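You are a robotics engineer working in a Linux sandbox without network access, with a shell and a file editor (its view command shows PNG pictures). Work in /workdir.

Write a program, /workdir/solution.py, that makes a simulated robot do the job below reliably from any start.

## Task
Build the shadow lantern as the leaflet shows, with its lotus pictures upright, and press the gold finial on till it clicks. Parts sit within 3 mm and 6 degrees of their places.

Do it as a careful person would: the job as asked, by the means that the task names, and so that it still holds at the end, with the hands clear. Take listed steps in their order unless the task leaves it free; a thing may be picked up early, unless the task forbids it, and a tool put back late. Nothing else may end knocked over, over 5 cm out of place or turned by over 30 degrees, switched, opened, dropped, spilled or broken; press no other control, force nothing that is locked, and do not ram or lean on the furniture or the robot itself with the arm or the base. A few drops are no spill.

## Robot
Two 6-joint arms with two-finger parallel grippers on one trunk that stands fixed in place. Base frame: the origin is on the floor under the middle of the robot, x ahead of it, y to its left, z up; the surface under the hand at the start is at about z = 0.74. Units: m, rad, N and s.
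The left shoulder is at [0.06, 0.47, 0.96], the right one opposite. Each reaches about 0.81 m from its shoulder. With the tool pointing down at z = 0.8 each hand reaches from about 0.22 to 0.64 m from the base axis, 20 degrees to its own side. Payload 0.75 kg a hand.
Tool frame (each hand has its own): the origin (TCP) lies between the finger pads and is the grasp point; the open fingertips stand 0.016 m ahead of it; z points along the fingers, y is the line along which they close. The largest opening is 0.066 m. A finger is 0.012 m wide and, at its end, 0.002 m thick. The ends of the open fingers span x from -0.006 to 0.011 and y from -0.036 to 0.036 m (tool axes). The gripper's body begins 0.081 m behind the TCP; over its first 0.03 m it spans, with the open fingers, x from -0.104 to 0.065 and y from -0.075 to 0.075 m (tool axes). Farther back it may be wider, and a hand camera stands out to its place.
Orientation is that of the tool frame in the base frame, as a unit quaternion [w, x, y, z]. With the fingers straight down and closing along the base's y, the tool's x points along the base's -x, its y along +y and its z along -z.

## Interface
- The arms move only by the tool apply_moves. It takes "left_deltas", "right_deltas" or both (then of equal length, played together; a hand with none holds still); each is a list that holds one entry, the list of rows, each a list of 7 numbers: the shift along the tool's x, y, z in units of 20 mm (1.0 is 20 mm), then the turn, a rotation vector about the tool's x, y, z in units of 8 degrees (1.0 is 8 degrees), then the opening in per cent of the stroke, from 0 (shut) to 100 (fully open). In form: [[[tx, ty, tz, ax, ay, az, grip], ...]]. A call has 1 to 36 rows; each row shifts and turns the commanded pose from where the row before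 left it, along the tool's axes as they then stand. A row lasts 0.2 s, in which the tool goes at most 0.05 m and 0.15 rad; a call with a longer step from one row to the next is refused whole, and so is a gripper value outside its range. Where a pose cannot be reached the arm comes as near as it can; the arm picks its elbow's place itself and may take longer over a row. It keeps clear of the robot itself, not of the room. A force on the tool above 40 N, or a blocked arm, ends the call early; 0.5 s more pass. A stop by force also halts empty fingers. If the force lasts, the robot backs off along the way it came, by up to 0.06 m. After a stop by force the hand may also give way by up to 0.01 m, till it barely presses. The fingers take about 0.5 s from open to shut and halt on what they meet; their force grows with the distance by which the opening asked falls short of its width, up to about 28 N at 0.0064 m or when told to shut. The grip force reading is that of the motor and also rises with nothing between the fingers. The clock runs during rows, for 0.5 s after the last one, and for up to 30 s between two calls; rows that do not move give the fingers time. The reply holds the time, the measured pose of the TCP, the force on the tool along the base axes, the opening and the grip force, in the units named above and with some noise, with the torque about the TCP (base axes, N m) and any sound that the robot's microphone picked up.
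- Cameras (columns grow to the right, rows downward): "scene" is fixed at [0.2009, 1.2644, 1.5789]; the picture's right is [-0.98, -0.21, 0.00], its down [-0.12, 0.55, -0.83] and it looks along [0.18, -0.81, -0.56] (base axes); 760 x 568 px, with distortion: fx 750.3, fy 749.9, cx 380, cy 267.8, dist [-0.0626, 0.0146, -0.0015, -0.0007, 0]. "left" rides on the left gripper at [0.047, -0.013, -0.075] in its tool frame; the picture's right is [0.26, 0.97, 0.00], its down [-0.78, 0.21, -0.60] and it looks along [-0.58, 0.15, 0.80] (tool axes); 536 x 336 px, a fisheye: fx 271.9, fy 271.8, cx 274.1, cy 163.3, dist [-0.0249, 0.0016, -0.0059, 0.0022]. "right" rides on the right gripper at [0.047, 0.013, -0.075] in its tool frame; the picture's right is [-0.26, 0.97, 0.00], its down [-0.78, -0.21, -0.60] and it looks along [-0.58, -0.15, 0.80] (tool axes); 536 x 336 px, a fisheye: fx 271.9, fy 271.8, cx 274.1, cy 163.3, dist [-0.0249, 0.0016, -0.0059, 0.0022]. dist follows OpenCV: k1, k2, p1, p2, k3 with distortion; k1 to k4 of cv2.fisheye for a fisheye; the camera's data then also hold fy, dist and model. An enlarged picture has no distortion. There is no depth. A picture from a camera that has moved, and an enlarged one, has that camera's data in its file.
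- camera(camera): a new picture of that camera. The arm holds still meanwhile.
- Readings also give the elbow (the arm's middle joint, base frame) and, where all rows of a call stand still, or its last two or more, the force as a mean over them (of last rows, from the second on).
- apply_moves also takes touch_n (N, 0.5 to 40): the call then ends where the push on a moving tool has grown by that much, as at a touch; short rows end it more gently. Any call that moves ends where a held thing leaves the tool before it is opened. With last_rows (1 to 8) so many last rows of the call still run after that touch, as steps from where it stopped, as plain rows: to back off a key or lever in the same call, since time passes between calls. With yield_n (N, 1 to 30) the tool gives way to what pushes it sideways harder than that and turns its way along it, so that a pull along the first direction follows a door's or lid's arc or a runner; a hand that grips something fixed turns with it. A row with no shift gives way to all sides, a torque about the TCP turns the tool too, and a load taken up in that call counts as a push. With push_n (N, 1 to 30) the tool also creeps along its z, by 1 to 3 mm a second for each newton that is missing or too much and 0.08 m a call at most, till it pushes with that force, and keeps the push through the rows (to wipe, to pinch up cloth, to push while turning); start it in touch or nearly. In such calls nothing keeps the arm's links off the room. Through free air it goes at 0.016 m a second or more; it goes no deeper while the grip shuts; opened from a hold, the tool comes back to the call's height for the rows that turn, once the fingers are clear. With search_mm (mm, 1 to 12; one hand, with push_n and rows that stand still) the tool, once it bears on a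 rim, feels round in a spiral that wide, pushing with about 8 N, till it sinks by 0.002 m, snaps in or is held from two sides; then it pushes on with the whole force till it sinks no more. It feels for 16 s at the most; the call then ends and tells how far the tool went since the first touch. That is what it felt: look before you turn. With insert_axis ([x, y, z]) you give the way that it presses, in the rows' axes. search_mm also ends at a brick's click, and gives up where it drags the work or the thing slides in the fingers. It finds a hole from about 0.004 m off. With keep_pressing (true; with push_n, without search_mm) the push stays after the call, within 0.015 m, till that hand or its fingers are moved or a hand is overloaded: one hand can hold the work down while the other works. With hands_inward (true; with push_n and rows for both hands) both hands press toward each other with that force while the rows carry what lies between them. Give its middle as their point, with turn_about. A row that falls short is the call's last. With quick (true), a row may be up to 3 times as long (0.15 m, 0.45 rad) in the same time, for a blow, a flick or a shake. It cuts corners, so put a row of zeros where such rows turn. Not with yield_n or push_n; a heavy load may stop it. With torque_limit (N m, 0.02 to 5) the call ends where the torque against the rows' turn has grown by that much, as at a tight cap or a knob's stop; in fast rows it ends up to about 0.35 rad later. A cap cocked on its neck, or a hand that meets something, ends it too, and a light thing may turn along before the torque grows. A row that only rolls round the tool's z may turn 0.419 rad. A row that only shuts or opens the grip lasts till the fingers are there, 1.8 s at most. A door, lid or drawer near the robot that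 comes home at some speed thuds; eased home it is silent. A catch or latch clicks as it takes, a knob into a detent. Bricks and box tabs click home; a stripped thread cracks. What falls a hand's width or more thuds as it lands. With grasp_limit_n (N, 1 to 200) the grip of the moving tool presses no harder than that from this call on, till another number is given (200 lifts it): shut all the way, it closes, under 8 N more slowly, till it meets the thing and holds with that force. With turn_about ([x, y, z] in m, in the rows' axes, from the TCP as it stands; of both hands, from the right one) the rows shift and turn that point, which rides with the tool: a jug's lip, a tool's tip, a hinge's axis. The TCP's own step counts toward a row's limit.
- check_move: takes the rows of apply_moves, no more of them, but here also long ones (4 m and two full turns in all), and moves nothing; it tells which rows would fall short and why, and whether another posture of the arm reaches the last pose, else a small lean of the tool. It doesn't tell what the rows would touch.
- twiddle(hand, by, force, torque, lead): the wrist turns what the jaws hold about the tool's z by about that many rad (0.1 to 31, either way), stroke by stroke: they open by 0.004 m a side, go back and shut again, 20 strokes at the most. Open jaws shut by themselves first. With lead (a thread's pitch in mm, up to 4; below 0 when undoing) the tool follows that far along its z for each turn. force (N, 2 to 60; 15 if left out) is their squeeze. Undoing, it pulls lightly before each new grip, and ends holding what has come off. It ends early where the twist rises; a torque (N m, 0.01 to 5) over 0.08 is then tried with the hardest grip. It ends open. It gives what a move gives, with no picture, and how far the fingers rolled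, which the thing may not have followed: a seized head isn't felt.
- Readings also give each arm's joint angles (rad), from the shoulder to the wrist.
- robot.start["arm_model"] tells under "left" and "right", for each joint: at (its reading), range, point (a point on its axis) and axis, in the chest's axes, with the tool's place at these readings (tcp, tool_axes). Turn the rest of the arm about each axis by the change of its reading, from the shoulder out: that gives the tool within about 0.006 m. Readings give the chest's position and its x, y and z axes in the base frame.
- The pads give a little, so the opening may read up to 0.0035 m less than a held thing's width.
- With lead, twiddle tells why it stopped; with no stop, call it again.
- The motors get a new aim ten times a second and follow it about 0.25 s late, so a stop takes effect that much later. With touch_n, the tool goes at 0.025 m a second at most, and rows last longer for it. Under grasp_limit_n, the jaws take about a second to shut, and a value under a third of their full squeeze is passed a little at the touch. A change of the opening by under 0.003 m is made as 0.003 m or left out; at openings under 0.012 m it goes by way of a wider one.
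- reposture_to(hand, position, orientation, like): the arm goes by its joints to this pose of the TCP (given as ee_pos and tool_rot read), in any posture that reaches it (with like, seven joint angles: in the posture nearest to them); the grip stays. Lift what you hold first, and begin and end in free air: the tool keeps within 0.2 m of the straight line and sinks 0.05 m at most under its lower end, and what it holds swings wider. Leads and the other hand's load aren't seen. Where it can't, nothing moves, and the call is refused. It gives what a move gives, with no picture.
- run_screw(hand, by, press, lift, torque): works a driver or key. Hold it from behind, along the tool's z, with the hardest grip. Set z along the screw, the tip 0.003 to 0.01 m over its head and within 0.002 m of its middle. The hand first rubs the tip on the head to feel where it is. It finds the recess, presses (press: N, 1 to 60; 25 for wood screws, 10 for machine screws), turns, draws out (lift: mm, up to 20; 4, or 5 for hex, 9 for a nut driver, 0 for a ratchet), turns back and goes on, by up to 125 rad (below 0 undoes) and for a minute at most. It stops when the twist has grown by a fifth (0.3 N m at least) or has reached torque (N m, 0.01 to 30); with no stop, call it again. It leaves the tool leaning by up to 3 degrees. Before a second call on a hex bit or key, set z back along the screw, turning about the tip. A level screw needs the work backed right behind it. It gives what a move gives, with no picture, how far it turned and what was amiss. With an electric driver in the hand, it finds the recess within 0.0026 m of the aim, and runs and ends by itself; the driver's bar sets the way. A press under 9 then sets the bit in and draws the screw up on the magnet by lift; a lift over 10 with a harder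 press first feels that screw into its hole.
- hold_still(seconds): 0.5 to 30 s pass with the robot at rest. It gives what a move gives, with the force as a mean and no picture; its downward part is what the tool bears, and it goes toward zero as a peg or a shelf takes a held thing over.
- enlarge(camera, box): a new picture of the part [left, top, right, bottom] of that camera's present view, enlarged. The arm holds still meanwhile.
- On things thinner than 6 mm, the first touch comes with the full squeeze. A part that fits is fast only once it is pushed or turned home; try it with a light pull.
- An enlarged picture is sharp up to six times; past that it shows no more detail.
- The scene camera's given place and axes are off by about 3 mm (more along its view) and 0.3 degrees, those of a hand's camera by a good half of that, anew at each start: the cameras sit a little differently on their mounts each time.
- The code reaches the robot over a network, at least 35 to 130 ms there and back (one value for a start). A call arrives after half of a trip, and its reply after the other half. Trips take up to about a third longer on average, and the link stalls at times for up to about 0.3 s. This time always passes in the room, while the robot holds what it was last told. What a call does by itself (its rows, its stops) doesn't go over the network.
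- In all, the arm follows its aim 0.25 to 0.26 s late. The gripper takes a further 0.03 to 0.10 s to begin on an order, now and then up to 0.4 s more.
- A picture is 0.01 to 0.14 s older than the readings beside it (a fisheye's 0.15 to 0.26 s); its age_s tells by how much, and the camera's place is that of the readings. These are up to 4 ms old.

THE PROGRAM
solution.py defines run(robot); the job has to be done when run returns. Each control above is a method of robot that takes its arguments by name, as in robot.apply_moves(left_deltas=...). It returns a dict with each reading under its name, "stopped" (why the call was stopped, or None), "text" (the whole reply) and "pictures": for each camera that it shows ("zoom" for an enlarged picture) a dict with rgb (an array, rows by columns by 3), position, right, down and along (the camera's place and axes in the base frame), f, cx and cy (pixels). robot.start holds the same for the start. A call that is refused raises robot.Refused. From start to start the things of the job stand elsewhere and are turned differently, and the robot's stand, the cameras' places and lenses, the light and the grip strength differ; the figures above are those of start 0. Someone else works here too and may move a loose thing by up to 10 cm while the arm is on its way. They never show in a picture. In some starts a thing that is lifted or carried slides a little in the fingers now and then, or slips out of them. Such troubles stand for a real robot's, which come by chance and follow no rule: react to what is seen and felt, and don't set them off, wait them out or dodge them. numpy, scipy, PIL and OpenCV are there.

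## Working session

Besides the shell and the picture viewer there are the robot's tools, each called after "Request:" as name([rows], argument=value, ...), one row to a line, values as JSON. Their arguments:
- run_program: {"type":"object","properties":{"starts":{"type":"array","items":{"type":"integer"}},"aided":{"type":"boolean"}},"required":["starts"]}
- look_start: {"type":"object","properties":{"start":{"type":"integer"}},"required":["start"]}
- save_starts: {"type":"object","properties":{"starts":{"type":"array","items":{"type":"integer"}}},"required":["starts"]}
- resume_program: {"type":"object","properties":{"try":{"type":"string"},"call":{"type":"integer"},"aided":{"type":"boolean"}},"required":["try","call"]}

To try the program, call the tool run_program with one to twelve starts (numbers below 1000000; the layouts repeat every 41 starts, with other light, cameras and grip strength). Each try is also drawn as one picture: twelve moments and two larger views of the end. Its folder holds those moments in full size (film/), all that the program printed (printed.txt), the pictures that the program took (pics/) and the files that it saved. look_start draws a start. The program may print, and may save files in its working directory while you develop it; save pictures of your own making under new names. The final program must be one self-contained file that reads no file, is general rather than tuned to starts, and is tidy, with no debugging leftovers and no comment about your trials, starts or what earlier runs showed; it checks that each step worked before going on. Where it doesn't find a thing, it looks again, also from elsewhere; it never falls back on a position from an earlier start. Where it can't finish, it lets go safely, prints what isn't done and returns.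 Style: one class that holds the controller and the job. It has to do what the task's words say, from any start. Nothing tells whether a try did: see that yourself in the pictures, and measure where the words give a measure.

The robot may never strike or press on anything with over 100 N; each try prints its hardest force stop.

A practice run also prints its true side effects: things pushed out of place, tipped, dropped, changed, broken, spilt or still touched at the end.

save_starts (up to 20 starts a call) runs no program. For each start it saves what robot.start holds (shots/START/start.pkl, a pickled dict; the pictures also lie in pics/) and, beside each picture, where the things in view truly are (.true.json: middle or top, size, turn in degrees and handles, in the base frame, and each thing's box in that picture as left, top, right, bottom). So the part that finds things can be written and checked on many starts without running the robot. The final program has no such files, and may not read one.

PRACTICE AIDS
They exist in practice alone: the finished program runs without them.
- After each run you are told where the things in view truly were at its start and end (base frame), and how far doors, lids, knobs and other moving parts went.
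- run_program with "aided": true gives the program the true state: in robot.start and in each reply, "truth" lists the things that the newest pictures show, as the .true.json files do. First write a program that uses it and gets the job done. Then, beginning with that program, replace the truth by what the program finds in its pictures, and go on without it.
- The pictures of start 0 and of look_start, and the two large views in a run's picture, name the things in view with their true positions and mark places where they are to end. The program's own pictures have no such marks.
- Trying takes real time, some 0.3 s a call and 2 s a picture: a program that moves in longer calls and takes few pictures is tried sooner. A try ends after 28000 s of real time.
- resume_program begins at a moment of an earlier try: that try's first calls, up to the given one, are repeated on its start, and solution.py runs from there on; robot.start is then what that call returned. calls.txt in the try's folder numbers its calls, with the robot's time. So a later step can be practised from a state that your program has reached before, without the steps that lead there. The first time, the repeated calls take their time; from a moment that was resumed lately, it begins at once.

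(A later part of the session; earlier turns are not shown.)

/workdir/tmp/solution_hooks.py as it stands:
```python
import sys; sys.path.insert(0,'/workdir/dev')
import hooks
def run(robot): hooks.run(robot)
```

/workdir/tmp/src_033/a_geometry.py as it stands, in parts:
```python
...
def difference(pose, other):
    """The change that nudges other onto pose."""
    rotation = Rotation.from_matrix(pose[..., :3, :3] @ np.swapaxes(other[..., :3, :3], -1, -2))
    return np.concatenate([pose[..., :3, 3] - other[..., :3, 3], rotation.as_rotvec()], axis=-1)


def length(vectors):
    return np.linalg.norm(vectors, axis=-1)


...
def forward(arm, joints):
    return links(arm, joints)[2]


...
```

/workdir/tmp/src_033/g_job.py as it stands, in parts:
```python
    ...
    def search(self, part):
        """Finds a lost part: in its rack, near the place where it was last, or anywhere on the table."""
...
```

```bash
cd /workdir; cat > tmp/m2.py <<'E'
import sys,glob,pickle,numpy as np
sys.path.insert(0,'/workdir/dev'); import lantern as L
np.set_printoptions(precision=1,suppress=True,linewidth=200)
R=[]
for f in sorted(glob.glob('/workdir/runs/03[23]_start*/moves.pkl')):
    M=pickle.load(open(f,'rb')); prev={}
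    for i,(name,aim,q,rising,off,path,load,F) in enumerate(M):
        if len(path)>=2 and abs(F[2])<4.5 and np.abs(q-aim).max()<0.12:
            R.append((f.split('/')[3],name,aim,q,rising,off,path,load,F,prev.get(name,aim)))
        prev[name]=aim
print(len(R))
aim=np.array([r[2] for r in R]);q=np.array([r[3] for r in R]);ris=np.array([r[4] for r in R]);off=np.array([r[5] for r in R])
sag=np.array([L.sag(a) for a in q+off]); d=2*ris-1
moved=np.array([np.maximum(np.abs(r[2]-r[9]),np.abs(r[6][0]-r[6][-1])) for r in R])
res=(q-aim-sag+d*L.FRICTION)*1e3
edges=[.45,.6,.7,.8,.9,1,1.1,1.25,1.4,1.6,1.9,2.2,2.7]
for a,b in zip(edges,edges[1:]):
    m=(aim[:,2]>=a)&(aim[:,2]<b)
    print('q2 %.2f n%4d'%(a,m.sum()),*['J%d %s |'%(j,' '.join('%s%5.1f(%4.1f)'%('-+'[k],res[mm,j].mean(),res[mm,j].std()) if (mm:=m&(ris[:,j]==k)&(moved[:,j]>.03)).sum()>2 else ' '*12 for k in (0,1))) for j in (0,1,2,3,4,5)])
pickle.dump((R,aim,q,d,off,moved),open('/workdir/tmp/strokes.pkl','wb'))
E
python3 tmp/m2.py
```

```text
7764
q2 0.45 n   7 J0 - -1.0( 3.1)              | J1              +-23.6(14.9) | J2 - 26.8(19.9)              | J3              + -2.2( 6.8) | J4              + -6.5( 5.7) | J5 -  5.8(13.6) +  4.3(11.7) |
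q2 0.60 n 122 J0 - -0.9( 3.2) +  0.3( 2.8) | J1 - -5.0( 7.9) + -6.9( 9.0) | J2 -  5.4(19.9) + 26.7(19.8) | J3 - -0.9( 5.4) +  0.1( 4.4) | J4 - -5.4( 7.5) + -1.6(10.0) | J5 - -1.0(11.6) +  1.5( 9.6) |
q2 0.70 n 300 J0 - -1.8( 2.9) +  1.0( 3.8) | J1 - -5.5(12.8) + -6.7( 9.1) | J2 -  3.5(18.5) +  8.2(22.0) | J3 - -1.0( 3.8) +  0.9( 4.5) | J4 - -1.7( 8.5) + -0.9( 8.3) | J5 - -2.3( 9.8) +  0.7( 8.2) |
q2 0.80 n 574 J0 - -1.3( 3.1) +  0.9( 2.5) | J1 - -0.1( 8.7) + -6.6( 9.6) | J2 -  3.3(17.3) + 11.2(19.4) | J3 - -0.2( 4.6) +  0.8( 3.9) | J4 - -3.0( 9.0) +  0.4( 8.2) | J5 - -0.5( 8.1) + -0.1( 7.6) |
q2 0.90 n 734 J0 - -1.1( 3.0) +  0.5( 2.7) | J1 - -0.1( 7.3) + -5.3( 7.1) | J2 -  3.1(14.1) +  6.6(15.6) | J3 - -1.9( 4.8) +  0.9( 3.7) | J4 - -3.1( 8.3) +  0.5( 8.0) | J5 - -0.1( 7.8) +  1.6( 7.6) |
q2 1.00 n 719 J0 - -1.0( 3.3) +  1.6( 3.3) | J1 - -1.0( 7.5) + -4.0( 6.8) | J2 -  0.7(11.8) +  6.7(14.1) | J3 - -0.9( 3.5) +  0.4( 3.7) | J4 - -2.5( 7.9) +  0.6( 7.5) | J5 - -0.5( 6.7) +  1.8( 5.8) |
q2 1.10 n 998 J0 - -0.5( 3.1) +  0.9( 3.1) | J1 -  0.2( 5.8) + -4.5( 7.1) | J2 -  2.7(11.4) +  3.2(11.8) | J3 - -1.1( 3.8) +  1.1( 4.2) | J4 - -2.7( 7.0) +  0.6( 6.4) | J5 -  0.1( 6.4) +  1.3( 5.8) |
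q2 1.25 n 745 J0 - -1.0( 3.6) +  0.7( 3.8) | J1 - -0.4( 6.4) + -3.6( 7.0) | J2 -  1.2(11.0) +  2.9( 9.2) | J3 - -1.2( 5.0) +  0.8( 4.2) | J4 - -1.7( 5.8) +  0.6( 6.3) | J5 - -0.3( 6.9) +  2.9( 7.4) |
q2 1.40 n1065 J0 - -1.5( 3.9) +  1.0( 3.4) | J1 -  1.3( 5.6) + -1.4( 6.0) | J2 - -0.1( 8.4) +  1.3( 8.8) | J3 - -0.9( 4.8) +  0.8( 5.2) | J4 - -1.3( 6.2) +  0.9( 5.6) | J5 - -1.0( 7.4) +  1.0( 6.2) |
q2 1.60 n1698 J0 - -1.6( 8.9) +  1.2( 7.5) | J1 - -2.4( 6.2) + -0.7( 6.4) | J2 -  1.2( 8.0) +  2.8( 7.9) | J3 - -0.8( 5.3) +  1.3( 5.2) | J4 - -2.3( 6.2) +  0.6( 6.3) | J5 - -1.6( 9.2) +  0.5( 8.8) |
q2 1.90 n 602 J0 - -1.3( 4.4) +  0.8( 5.5) | J1 - -1.0( 5.5) +  0.5( 6.4) | J2 -  1.1( 6.9) +  2.0( 6.5) | J3 -  0.5( 6.8) +  1.8( 5.6) | J4 - -2.1( 6.1) + -0.3( 5.8) | J5 - -1.9( 8.5) +  0.9( 7.7) |
q2 2.20 n 200 J0 - -2.5( 4.9) +  1.1( 7.1) | J1 - -1.2( 6.0) +  4.5( 6.9) | J2 - -0.2( 6.3) +  2.6( 5.3) | J3 -  0.4( 6.3) +  2.3( 7.7) | J4 - -2.8( 9.8) +  0.6(10.5) | J5 - -4.8(10.3) +  1.5( 8.5) |
```

```bash
cd /workdir; cat > tmp/m3.py <<'E'
import sys,glob,pickle,numpy as np
sys.path.insert(0,'/workdir/dev'); import lantern as L
np.set_printoptions(precision=1,suppress=True,linewidth=200)
R,aim,q,d,off,moved=pickle.load(open('/workdir/tmp/strokes.pkl','rb'))
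sag=np.array([L.sag(a) for a in q+off])
arm=L.Record(footing=np.eye(4))
pred=aim+sag-d*L.FRICTION
def wrist(j): T=L.forward(arm,j); return T[:,:3,3]-L.HAND*T[:,:3,2]
rad=(L.length(wrist(q))-L.length(wrist(pred)))*1e3
keys=np.array([r[0]+r[1][0] for r in R])
for k in sorted(set(keys))[-24:]:
    m=(keys==k)&(moved[:,2]>.03)&(aim[:,2]<1.5)
    x=rad[m]; n=len(x)
    if n>20: print(k,n,'mean %.2f sd %.2f'%(x.mean(),x.std()),'by time',np.array([c.mean() for c in np.array_split(x,8)]),'dir',[round(rad[m&(d[:,2]==s)].mean(),1) for s in (-1,1)])
E
python3 tmp/m3.py
```

```text
032_start6l 34 mean 0.42 sd 0.98 by time [ 0.2 -0.3  0.2  0.5  0.3  0.9  1.   0.8] dir [np.float64(0.7), np.float64(-0.1)]
032_start6r 56 mean -0.52 sd 1.19 by time [ 0.3  0.1 -0.1 -0.4 -0.3 -0.8 -1.8 -1.1] dir [np.float64(-0.3), np.float64(-0.9)]
032_start9l 113 mean 1.02 sd 1.26 by time [-0.2  0.9  1.9  1.5  0.9  0.2  0.5  2.6] dir [np.float64(0.8), np.float64(1.3)]
032_start9r 54 mean -0.12 sd 0.87 by time [ 0.2  0.1 -0.3 -1.  -0.4 -0.   0.3  0.3] dir [np.float64(-0.0), np.float64(-0.3)]
033_start12l 69 mean 0.97 sd 0.82 by time [0.8 0.6 1.2 0.5 1.6 1.3 1.1 0.6] dir [np.float64(1.0), np.float64(0.9)]
033_start12r 61 mean -0.39 sd 0.90 by time [ 0.2 -0.9 -0.6 -0.  -0.2 -0.4 -0.9 -0.3] dir [np.float64(-0.3), np.float64(-0.5)]
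033_start13l 140 mean -1.81 sd 1.32 by time [ 0.2 -1.1 -1.2 -2.4 -2.1 -2.9 -2.3 -2.8] dir [np.float64(-1.6), np.float64(-2.0)]
033_start13r 84 mean 0.74 sd 1.23 by time [-0.   0.3  0.   0.3  0.9  1.5  1.2  1.9] dir [np.float64(1.0), np.float64(0.1)]
033_start14l 84 mean 1.10 sd 1.20 by time [ 0.4 -0.2  0.5  1.9  1.8  2.5  1.5  0.6] dir [np.float64(0.8), np.float64(1.5)]
033_start14r 74 mean 1.63 sd 1.31 by time [0.6 1.6 2.1 1.5 2.3 2.8 1.7 0.6] dir [np.float64(1.5), np.float64(1.9)]
033_start15l 123 mean -1.35 sd 1.33 by time [ 0.2 -1.1 -1.8 -1.8 -2.9 -0.8 -1.5 -1.2] dir [np.float64(-1.1), np.float64(-1.6)]
033_start15r 97 mean 0.02 sd 0.98 by time [-0.5  0.5 -0.6  0.2  0.1  0.3 -0.1  0.3] dir [np.float64(0.0), np.float64(0.0)]
033_start18l 93 mean -0.96 sd 1.38 by time [ 0.4  0.3 -0.3 -0.9 -1.1 -2.6 -2.2 -1.6] dir [np.float64(-0.8), np.float64(-1.2)]
033_start18r 56 mean -0.21 sd 1.22 by time [-0.2  0.5 -0.1  1.2 -0.1 -0.8 -1.  -1.2] dir [np.float64(-0.1), np.float64(-0.4)]
033_start19l 68 mean -0.57 sd 1.23 by time [-0.3 -0.2 -0.1 -0.  -0.5 -1.4 -1.5 -0.7] dir [np.float64(-0.5), np.float64(-0.7)]
033_start19r 63 mean -0.47 sd 1.04 by time [-0.3  0.1  0.4 -1.  -0.9 -0.7 -0.4 -1. ] dir [np.float64(-0.2), np.float64(-0.8)]
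033_start1l 47 mean 0.48 sd 1.05 by time [ 0.5  1.1 -0.3 -0.3 -0.4  0.7  1.   1.7] dir [np.float64(0.8), np.float64(-0.1)]
033_start1r 83 mean 0.96 sd 1.26 by time [0.3 0.1 0.5 0.6 1.7 1.5 1.2 2. ] dir [np.float64(0.8), np.float64(1.1)]
033_start3l 67 mean -0.65 sd 0.93 by time [ 0.1 -0.1 -0.9 -1.6 -1.1 -0.7 -1.  -0.1] dir [np.float64(-0.5), np.float64(-0.9)]
033_start3r 67 mean -0.45 sd 0.77 by time [-0.1 -0.1 -0.9 -0.5 -0.9 -0.2 -0.4 -0.6] dir [np.float64(-0.2), np.float64(-0.7)]
033_start6l 112 mean 1.10 sd 1.27 by time [ 0.2  1.7  2.2  1.6  1.1  1.3  0.8 -0.1] dir [np.float64(1.3), np.float64(0.9)]
033_start6r 49 mean -0.47 sd 1.56 by time [-0.2 -1.1 -1.5  0.2  0.3 -0.8 -0.5 -0.2] dir [np.float64(-0.2), np.float64(-1.2)]
033_start7l 81 mean -0.45 sd 0.99 by time [-0.5 -1.2 -0.4 -0.2 -0.5 -0.5 -0.5  0.2] dir [np.float64(-0.2), np.float64(-0.8)]
033_start7r 149 mean -3.04 sd 1.48 by time [-0.5 -2.7 -3.1 -3.2 -3.2 -3.1 -5.  -3.8] dir [np.float64(-2.9), np.float64(-3.1)]
```

```bash
cd /workdir; cat > dev/drift.py <<'E'
import numpy as np
def run(robot):
    out=open('log.txt','w',buffering=1)
    def go(l,r):
        a=robot.apply_moves(left_deltas=[l],right_deltas=[r]); return a
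    def mark(tag):
        up=[[0,0,-1,0,0,0,100]]*2+[[0.5,0.5,0,0,0,0.5,100]]*2+[[-0.25,-0.25,0.5,0,0,-0.25,100]]*4+[[0,0,0,0,0,0,100]]*3
        a=go(up,up); print(tag,a['left_ee_pos'],a['left_tool_rot'],a['right_ee_pos'],a['right_tool_rot'],file=out); return a
    a=mark('start'); print(a['text'],file=out); mark('start')
    for k in range(4): go([[0.004,0,0,0,0,0,100]]*36,[[0,0,0,0,0,0.004,100]]*36)
    mark('0.004 x144 = 11.5 mm, 4.6 deg')
    for k in range(12): go([[0.0004,0,0,0,0,0,100]]*36,[[0,0,0,0,0,0.0004,100]]*36)
    mark('0.0004 x432 = 3.5 mm, 1.4 deg')
    for k in range(6): go([[0.1004,0,0,0,0,0,100],[-0.0996,0,0,0,0,0,100]]*18,[[0,0,0,0,0,0.1004,100],[0,0,0,0,0,-0.0996,100]]*18)
    mark('0.0004 x216 = 1.7 mm, .7 deg')
    for k in range(2): go([[0.104,0,0,0,0,0,100],[-0.096,0,0,0,0,0,100]]*18,[[0,0,0,0,0,0.104,100],[0,0,0,0,0,-0.096,100]]*18)
    mark('0.004 x72 = 5.8 mm, 2.3 deg')
E
cat > solution.py <<'E'
import sys; sys.path.insert(0,'/workdir/dev')
import drift
def run(robot): drift.run(robot)
E
```

```text
(no output)
```

Request:
run_program(starts=[1], aided=true)

```text
start 1: the program ran to its end; ended at 203 s after 30 calls; force stops 0; side effects: none; picture: runs/035_start1/film.png
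truly, at the start (base frame, m): lantern base middle [0.388, -0.009, 0.799], turned -95.0 degrees; lantern post middle [0.452, 0.328, 0.827], turned -93.0 degrees; lantern post middle [0.448, 0.268, 0.827], turned -93.0 degrees; lantern post middle [0.445, 0.208, 0.827], turned -93.0 degrees; lantern post middle [0.441, 0.149, 0.827], turned -93.0 degrees; lantern roof middle [0.276, 0.365, 0.776], turned 30.0 degrees; lotus panel middle [0.371, -0.235, 0.809], turned -91.0 degrees; lotus panel middle [0.369, -0.367, 0.809], turned -91.0 degrees; lotus panel middle [0.441, -0.236, 0.809], turned -91.0 degrees; lotus panel middle [0.439, -0.368, 0.809], turned -91.0 degrees; battery tea light middle [0.559, -0.34, 0.764], turned 67.0 degrees; battery tea light middle [0.335, -0.172, 0.773], turned 40.0 degrees; shadow drum middle [0.217, -0.223, 0.778], turned 167.0 degrees; lantern finial middle [0.222, -0.003, 0.751], turned -122.0 degrees; lantern panel board middle [0.327, -0.3, 0.753], turned -91.0 degrees; lantern post board middle [0.342, 0.244, 0.753], turned -93.0 degrees
truly, at the end (base frame, m): lantern base middle [0.388, -0.009, 0.799], turned -95.0 degrees; lantern post middle [0.452, 0.328, 0.827], turned -93.0 degrees; lantern post middle [0.448, 0.268, 0.827], turned -93.0 degrees; lantern post middle [0.445, 0.208, 0.827], turned -93.0 degrees; lantern post middle [0.441, 0.149, 0.827], turned -93.0 degrees; lantern roof middle [0.276, 0.365, 0.776], turned 30.0 degrees; lotus panel middle [0.371, -0.235, 0.809], turned -91.0 degrees; lotus panel middle [0.369, -0.367, 0.809], turned -91.0 degrees; lotus panel middle [0.441, -0.236, 0.809], turned -91.0 degrees; lotus panel middle [0.439, -0.368, 0.809], turned -91.0 degrees; battery tea light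 middle [0.559, -0.34, 0.764], turned 67.0 degrees; battery tea light middle [0.335, -0.172, 0.773], turned 40.0 degrees; shadow drum middle [0.217, -0.223, 0.778], turned 167.0 degrees; lantern finial middle [0.222, -0.003, 0.751], turned -122.0 degrees; lantern panel board middle [0.327, -0.3, 0.753], turned -91.0 degrees; lantern post board middle [0.342, 0.244, 0.753], turned -93.0 degrees
```

```bash
cd /workdir; cat runs/035_start1/log.txt; cp tmp/solution_hooks.py solution.py
```

```text
start [0.2814, 0.0528, 1.0734] [-0.003, 0.008, 1.0, 0.005] [0.3724, -0.3685, 1.0166] [-0.003, 0.0, 1.0, 0.0]
clock: 2.8
left_ee_pos: [0.2814, 0.0528, 1.0734]
left_tool_rot: [-0.003, 0.008, 1.0, 0.005]
left_contact_force: [-2.3, 1.7, -0.2]
left_mean force: [-0.76, 1.38, 0.4]
left_moment: [0.08, 0.0, -0.04]
left_width: 0.066
left_grip_force: 0.0
left_joint angles: [1.082, 0.443, 0.0, 0.899, 0.002, 1.812, 1.066]
left_elbow: [0.146, 0.309, 1.2051]
right_ee_pos: [0.3724, -0.3685, 1.0166]
right_tool_rot: [-0.003, 0.0, 1.0, 0.0]
right_contact_force: [0.3, 1.5, 2.0]
right_mean force: [0.54, 0.37, 2.04]
right_moment: [-0.02, 0.04, -0.08]
right_width: 0.066
right_grip_force: 0.1
right_joint angles: [0.312, -0.087, 0.0, 1.817, 0.002, 1.415, 0.311]
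right_elbow: [0.0919, -0.4599, 1.264]
left joints allow a turn about the tool's z of: [4.014, -1.92]
right joints allow a turn about the tool's z of: [2.618, -3.316]
chest position: [-0.0001, 0.0001, 0.9598]
chest axes: [[1.0, 0.0, 0.0], [0.0, 1.0, 0.0], [0.0, 0.0, 1.0]]
start [0.2801, 0.0508, 1.0746] [-0.003, 0.006, 1.0, 0.004] [0.3707, -0.3705, 1.0139] [-0.004, 0.0, 1.0, -0.003]
0.004 x144 = 11.5 mm, 4.6 deg [0.2656, 0.0491, 1.0754] [-0.001, 0.008, 1.0, 0.003] [0.3701, -0.3691, 1.0155] [-0.003, 0.037, 0.999, -0.001]
0.0004 x432 = 3.5 mm, 1.4 deg [0.2638, 0.0479, 1.0728] [-0.004, 0.008, 1.0, 0.007] [0.3693, -0.3704, 1.0167] [-0.003, 0.036, 0.999, -0.001]
0.0004 x216 = 1.7 mm, .7 deg [0.2621, 0.0486, 1.0753] [-0.003, 0.009, 1.0, 0.004] [0.3673, -0.3712, 1.0146] [-0.002, 0.037, 0.999, 0.0]
0.004 x72 = 5.8 mm, 2.3 deg [0.2535, 0.0465, 1.0726] [-0.004, 0.008, 1.0, 0.007] [0.3675, -0.3727, 1.015] [-0.002, 0.056, 0.998, -0.001]
```

```bash
cd /workdir; cat > tmp/s2.py <<'E'
import sys,glob,re,pickle,numpy as np
sys.path.insert(0,'/workdir/dev'); import lantern as L
np.set_printoptions(precision=1,suppress=True,linewidth=200)
N=[];big=[]
for d in sorted(glob.glob('/workdir/runs/%s_start*'%sys.argv[1])):
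    ls=open(d+'/log.txt').readlines()
    for i,l in enumerate(ls):
        m=re.search(r'#(\d+) +settle (\w+) .*miss \[(.*?)\]',l)
        if m:
            n=0
            while re.search(r'follow \w+ a\(6, 6\)',ls[i-1-n]): n+=1
            e=np.array(m.group(3).split(),float); N.append(n)
            if np.linalg.norm(e*[1,1,.5])>1.5: big.append((d[-8:],m.group(1),n,e,[x for x in ls[i+1:i+14] if re.search(' (grip|lower|settle) ',x)][0][12:50].strip()))
print(len(N),np.bincount(N)); [print(*b) for b in big]
arm=L.Record(footing=np.eye(4)); D=[]
for f in sorted(glob.glob('/workdir/runs/%s_start*/moves.pkl'%sys.argv[1])):
    M=pickle.load(open(f,'rb')); e=L.difference(L.forward(arm,np.array([m[1] for m in M])),L.forward(arm,np.array([m[2] for m in M])))
    D.append((L.length(e[:,:3]).max()*1e3,L.length(e[:,3:]).max()*1e3))
print(np.array(D).T)
E
python3 tmp/s2.py '03[23]'
```

```text
Traceback (most recent call last):
  File "/workdir/tmp/s2.py", line 13, in <module>
    if np.linalg.norm(e*[1,1,.5])>1.5: big.append((d[-8:],m.group(1),n,e,[x for x in ls[i+1:i+14] if re.search(' (grip|lower|settle) ',x)][0][12:50].strip()))
                                                                         ~~~~~~~~~~~~~~~~~~~~~~~~~~~~~~~~~~~~~~~~~~~~~~~~~~~~~~~~~~~~~~~~~^^^
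IndexError: list index out of range
```

```bash
cd /workdir; sed -i 's/ls\[i+1:i+14\]/ls[i+1:i+60]/' tmp/s2.py; python3 tmp/s2.py '03[23]'
```

```text
616 [  0  76 223 126  63  52  76]
_start11 353 6 [-1.   2.1 -3.7] lower left T[491.3 -57.1 879.8] -> Tr
_start11 604 6 [-0.8  0.7  2.2] lower left T[442.4  54.8 992.7] -> Tr
_start11 737 6 [-1.2  2.8 -3.2] lower left T[432.6  -0.6 932.2] -> Tr
2_start3 145 6 [-0.3 -2.   1.5] grip left tea light 2 -> None w 28.3
2_start3 185 3 [-6.9 -3.5 -8.2] ! grip RuntimeError the right hand mi
2_start4 702 6 [-0.5  0.6 -4.7] lower left T[460.9  12.9 931.8] -> Tr
2_start5 317 6 [ 0.7 -2.1 -2.1] lower right T[389.6 113.2 873.2] -> T
2_start5 774 6 [-1.2 -1.2  1.4] lower left T[447.  123.3 990.9] -> Tr
2_start5 886 6 [ 0.2 -1.6  1.2] lower left T[ 377.1  164.4 1002.6] ->
2_start5 980 6 [-0.6 -1.5 -1.6] grip left roof 1 -> None w 23.1 [-6.2
2_start5 1057 6 [-1.  -1.2  1.1] lower left T[386.3 109.4 957.8] -> T
2_start6 215 3 [  1.5   8.4 -12.1] ! grip RuntimeError the left hand mis
2_start9 245 6 [ 1.2 -0.6  1.9] lower left T[564.5  38.6 875.2] -> Tr
_start12 186 6 [-1.8  0.3 -2.4] grip right tea light 1 -> None w 28.5
_start12 407 6 [-0.1  1.1 -2.1] lower left T[444.1 192.  878.5] -> Tr
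_start12 490 6 [0.1 0.5 4.5] lower right T[420.3  77.9 989.9] -> T
_start13 475 6 [-1.8  1.3 -0. ] lower left T[544.2  64.5 993.9] -> Tr
_start13 621 6 [0.8 0.7 7.8] lower left T[504.   12.8 991.9] -> Tr
_start14 723 6 [ 2.8  2.1 16. ] ! grip RuntimeError the right hand mi
_start14 758 6 [ 3.6  2.  13.3] ! grip RuntimeError the right hand mi
_start15 193 6 [2.7 0.4 1.4] lower right T[299.6  59.3 767.2] -> T
_start15 533 6 [-1.2  1.2 -1.5] lower right T[533.8  48.1 991.5] -> T
_start15 749 6 [-0.9  1.2 -2.7] settle left T[ 445.  -115.7  867.6] -
_start15 909 6 [-1.3 -2.7  0.8] lower left T[496.9  93.2 934.1] -> Fa
_start18 542 6 [-0.2  0.7 -3.4] grip left panel 4 -> None w 2.9 [57.
_start19 225 6 [0.5 1.3 1.3] lower right T[358.9  25.  875. ] -> T
_start19 272 6 [-1.6  0.4  0.9] lower left T[408.1 -37.3 878.3] -> Tr
3_start3 493 6 [0.3 0.2 3.5] lower right T[448.7 -21.  993.9] -> T
3_start6 177 6 [-0.2 -2.7 -0.5] lower right T[341.1 -18.7 784.9] -> T
3_start6 309 6 [-0.6  0.8 -2.8] lower left T[460.3 116.2 878.6] -> Fa
3_start6 361 6 [-1.6  1.1 -3. ] settle left T[491.3 353.4 879. ] -> N
3_start7 222 6 [-2.6 -0.6 -1.8] settle right T[ 620.6 -314.6  790. ]
3_start7 229 6 [-2.8 -1.4 -2.5] grip right drum 1 -> None w 57.1 [-1.
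3_start7 247 6 [-0.8  1.2  5.1] lower right T[451.9  -3.3 869.1] -> T
3_start7 476 6 [-1.7 -2.8  7.2] lower right T[510.6  24.1 992.9] -> F
3_start7 508 6 [-2.6 -1.6 -5.6] lower right T[510.4  23.1 991.3] -> F
3_start7 530 6 [-1.5 -1.8 -7.7] lower right T[510.4  22.5 990.8] -> T
3_start7 624 6 [-1.  -0.2  5. ] lower right T[399.2  18.2 991.1] -> T
3_start7 728 6 [-0.8 -0.9  6.4] lower right T[482.5 -57.9 991.7] -> T
3_start7 773 6 [-1.1 -1.8 -2.7] lower right T[483.  -57.4 991.5] -> T
3_start7 811 6 [-1.3 -0.8 -1.9] settle right T[ 554.4 -224.1  867.3]
3_start7 832 6 [-0.5 -0.2  9.6] lower right T[449.1  50.2 991.4] -> T
[[ 33.9  42.   27.9  38.4  41.6  39.3  38.   33.   36.7  39.7 198.   40.8  45.2  33.8  34.9  38.6  35.8]
 [ 81.3  65.4  63.4  73.6  67.2  60.   59.9  58.7  86.3  71.5 765.7  70.   70.5  66.   61.5  61.2  73.6]]
```

```bash
cd /workdir; cat > tmp/m4.py <<'E'
import sys,glob,pickle,numpy as np
sys.path.insert(0,'/workdir/dev'); import lantern as L
np.set_printoptions(precision=2,suppress=True,linewidth=200)
S=[]
for f in sorted(glob.glob('/workdir/runs/%s_start*/moves.pkl'%sys.argv[1])):
    M=pickle.load(open(f,'rb')); cur=[]
    for m in M:
        name,aim,q,rising,off,path,load,F=m
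        ok=len(path)==6 and np.allclose(path[0],path[1]) and abs(F[2])<4.5
        if ok and cur and np.allclose(cur[-1][5][-1],path[-1]): cur.append(m)
        else:
            if len(cur)>=2: S.append(cur)
            cur=[m] if ok else []
arm=L.Record(footing=np.eye(4))
def cart(q,dq): return (L.forward(arm,q+dq)[...,:3,3]-L.forward(arm,q)[...,:3,3])*1e3
print(len(S))
for k in range(1,6):
    D=np.array([(s[k][2]-s[k][1])-(s[k-1][2]-s[k-1][1]) for s in S if len(s)>k]); A=np.array([s[k][1]-s[k-1][1] for s in S if len(s)>k])
    C=np.array([cart(s[k][2],(s[k][2]-s[k][1])-(s[k-1][2]-s[k-1][1])) for s in S if len(s)>k])
    print(k,len(D),'sd of change of (q-aim)',D.std(0)*1e3,'cart',C.std(0),'slope on aim change',np.array([np.polyfit(A[:,j],D[:,j],1)[0] for j in range(6)]))
E=np.array([cart(s[0][2],s[0][2]+s[0][4]-s[0][5][-1]) for s in S]); print('first',E.std(0))
for k in range(1,6):
    E=np.array([cart(s[k][2],s[k][2]+s[k][4]-s[k][5][-1]) for s in S if len(s)>k]); print(k,E.std(0))
E
python3 tmp/m4.py '03[23]'
```

```text
539
1 539 sd of change of (q-aim) [1.92 3.88 5.82 4.45 5.06 5.56] cart [0.86 0.81 1.84] slope on aim change [-0.02 -0.11  0.1   0.48  0.32  0.36]
2 311 sd of change of (q-aim) [1.87 3.27 6.24 4.37 5.36 5.56] cart [0.85 0.9  1.62] slope on aim change [0.67 0.23 0.82 1.25 1.17 1.25]
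3 187 sd of change of (q-aim) [1.66 3.41 6.58 4.65 5.25 5.27] cart [0.91 0.84 1.73] slope on aim change [0.8  0.48 1.31 2.42 1.52 1.73]
4 125 sd of change of (q-aim) [1.69 3.61 7.53 3.9  5.5  5.43] cart [0.89 0.96 1.85] slope on aim change [1.47 1.69 2.6  1.98 2.64 2.54]
5 73 sd of change of (q-aim) [1.75 3.2  7.09 4.   6.09 5.62] cart [0.83 0.7  1.84] slope on aim change [1.57 0.8  2.79 2.72 4.21 3.34]
first [1.97 1.83 2.9 ]
1 [1.02 1.02 2.03]
2 [1.08 0.98 2.16]
3 [0.99 0.98 2.57]
4 [0.95 1.11 2.92]
5 [1.03 1.11 3.73]
```

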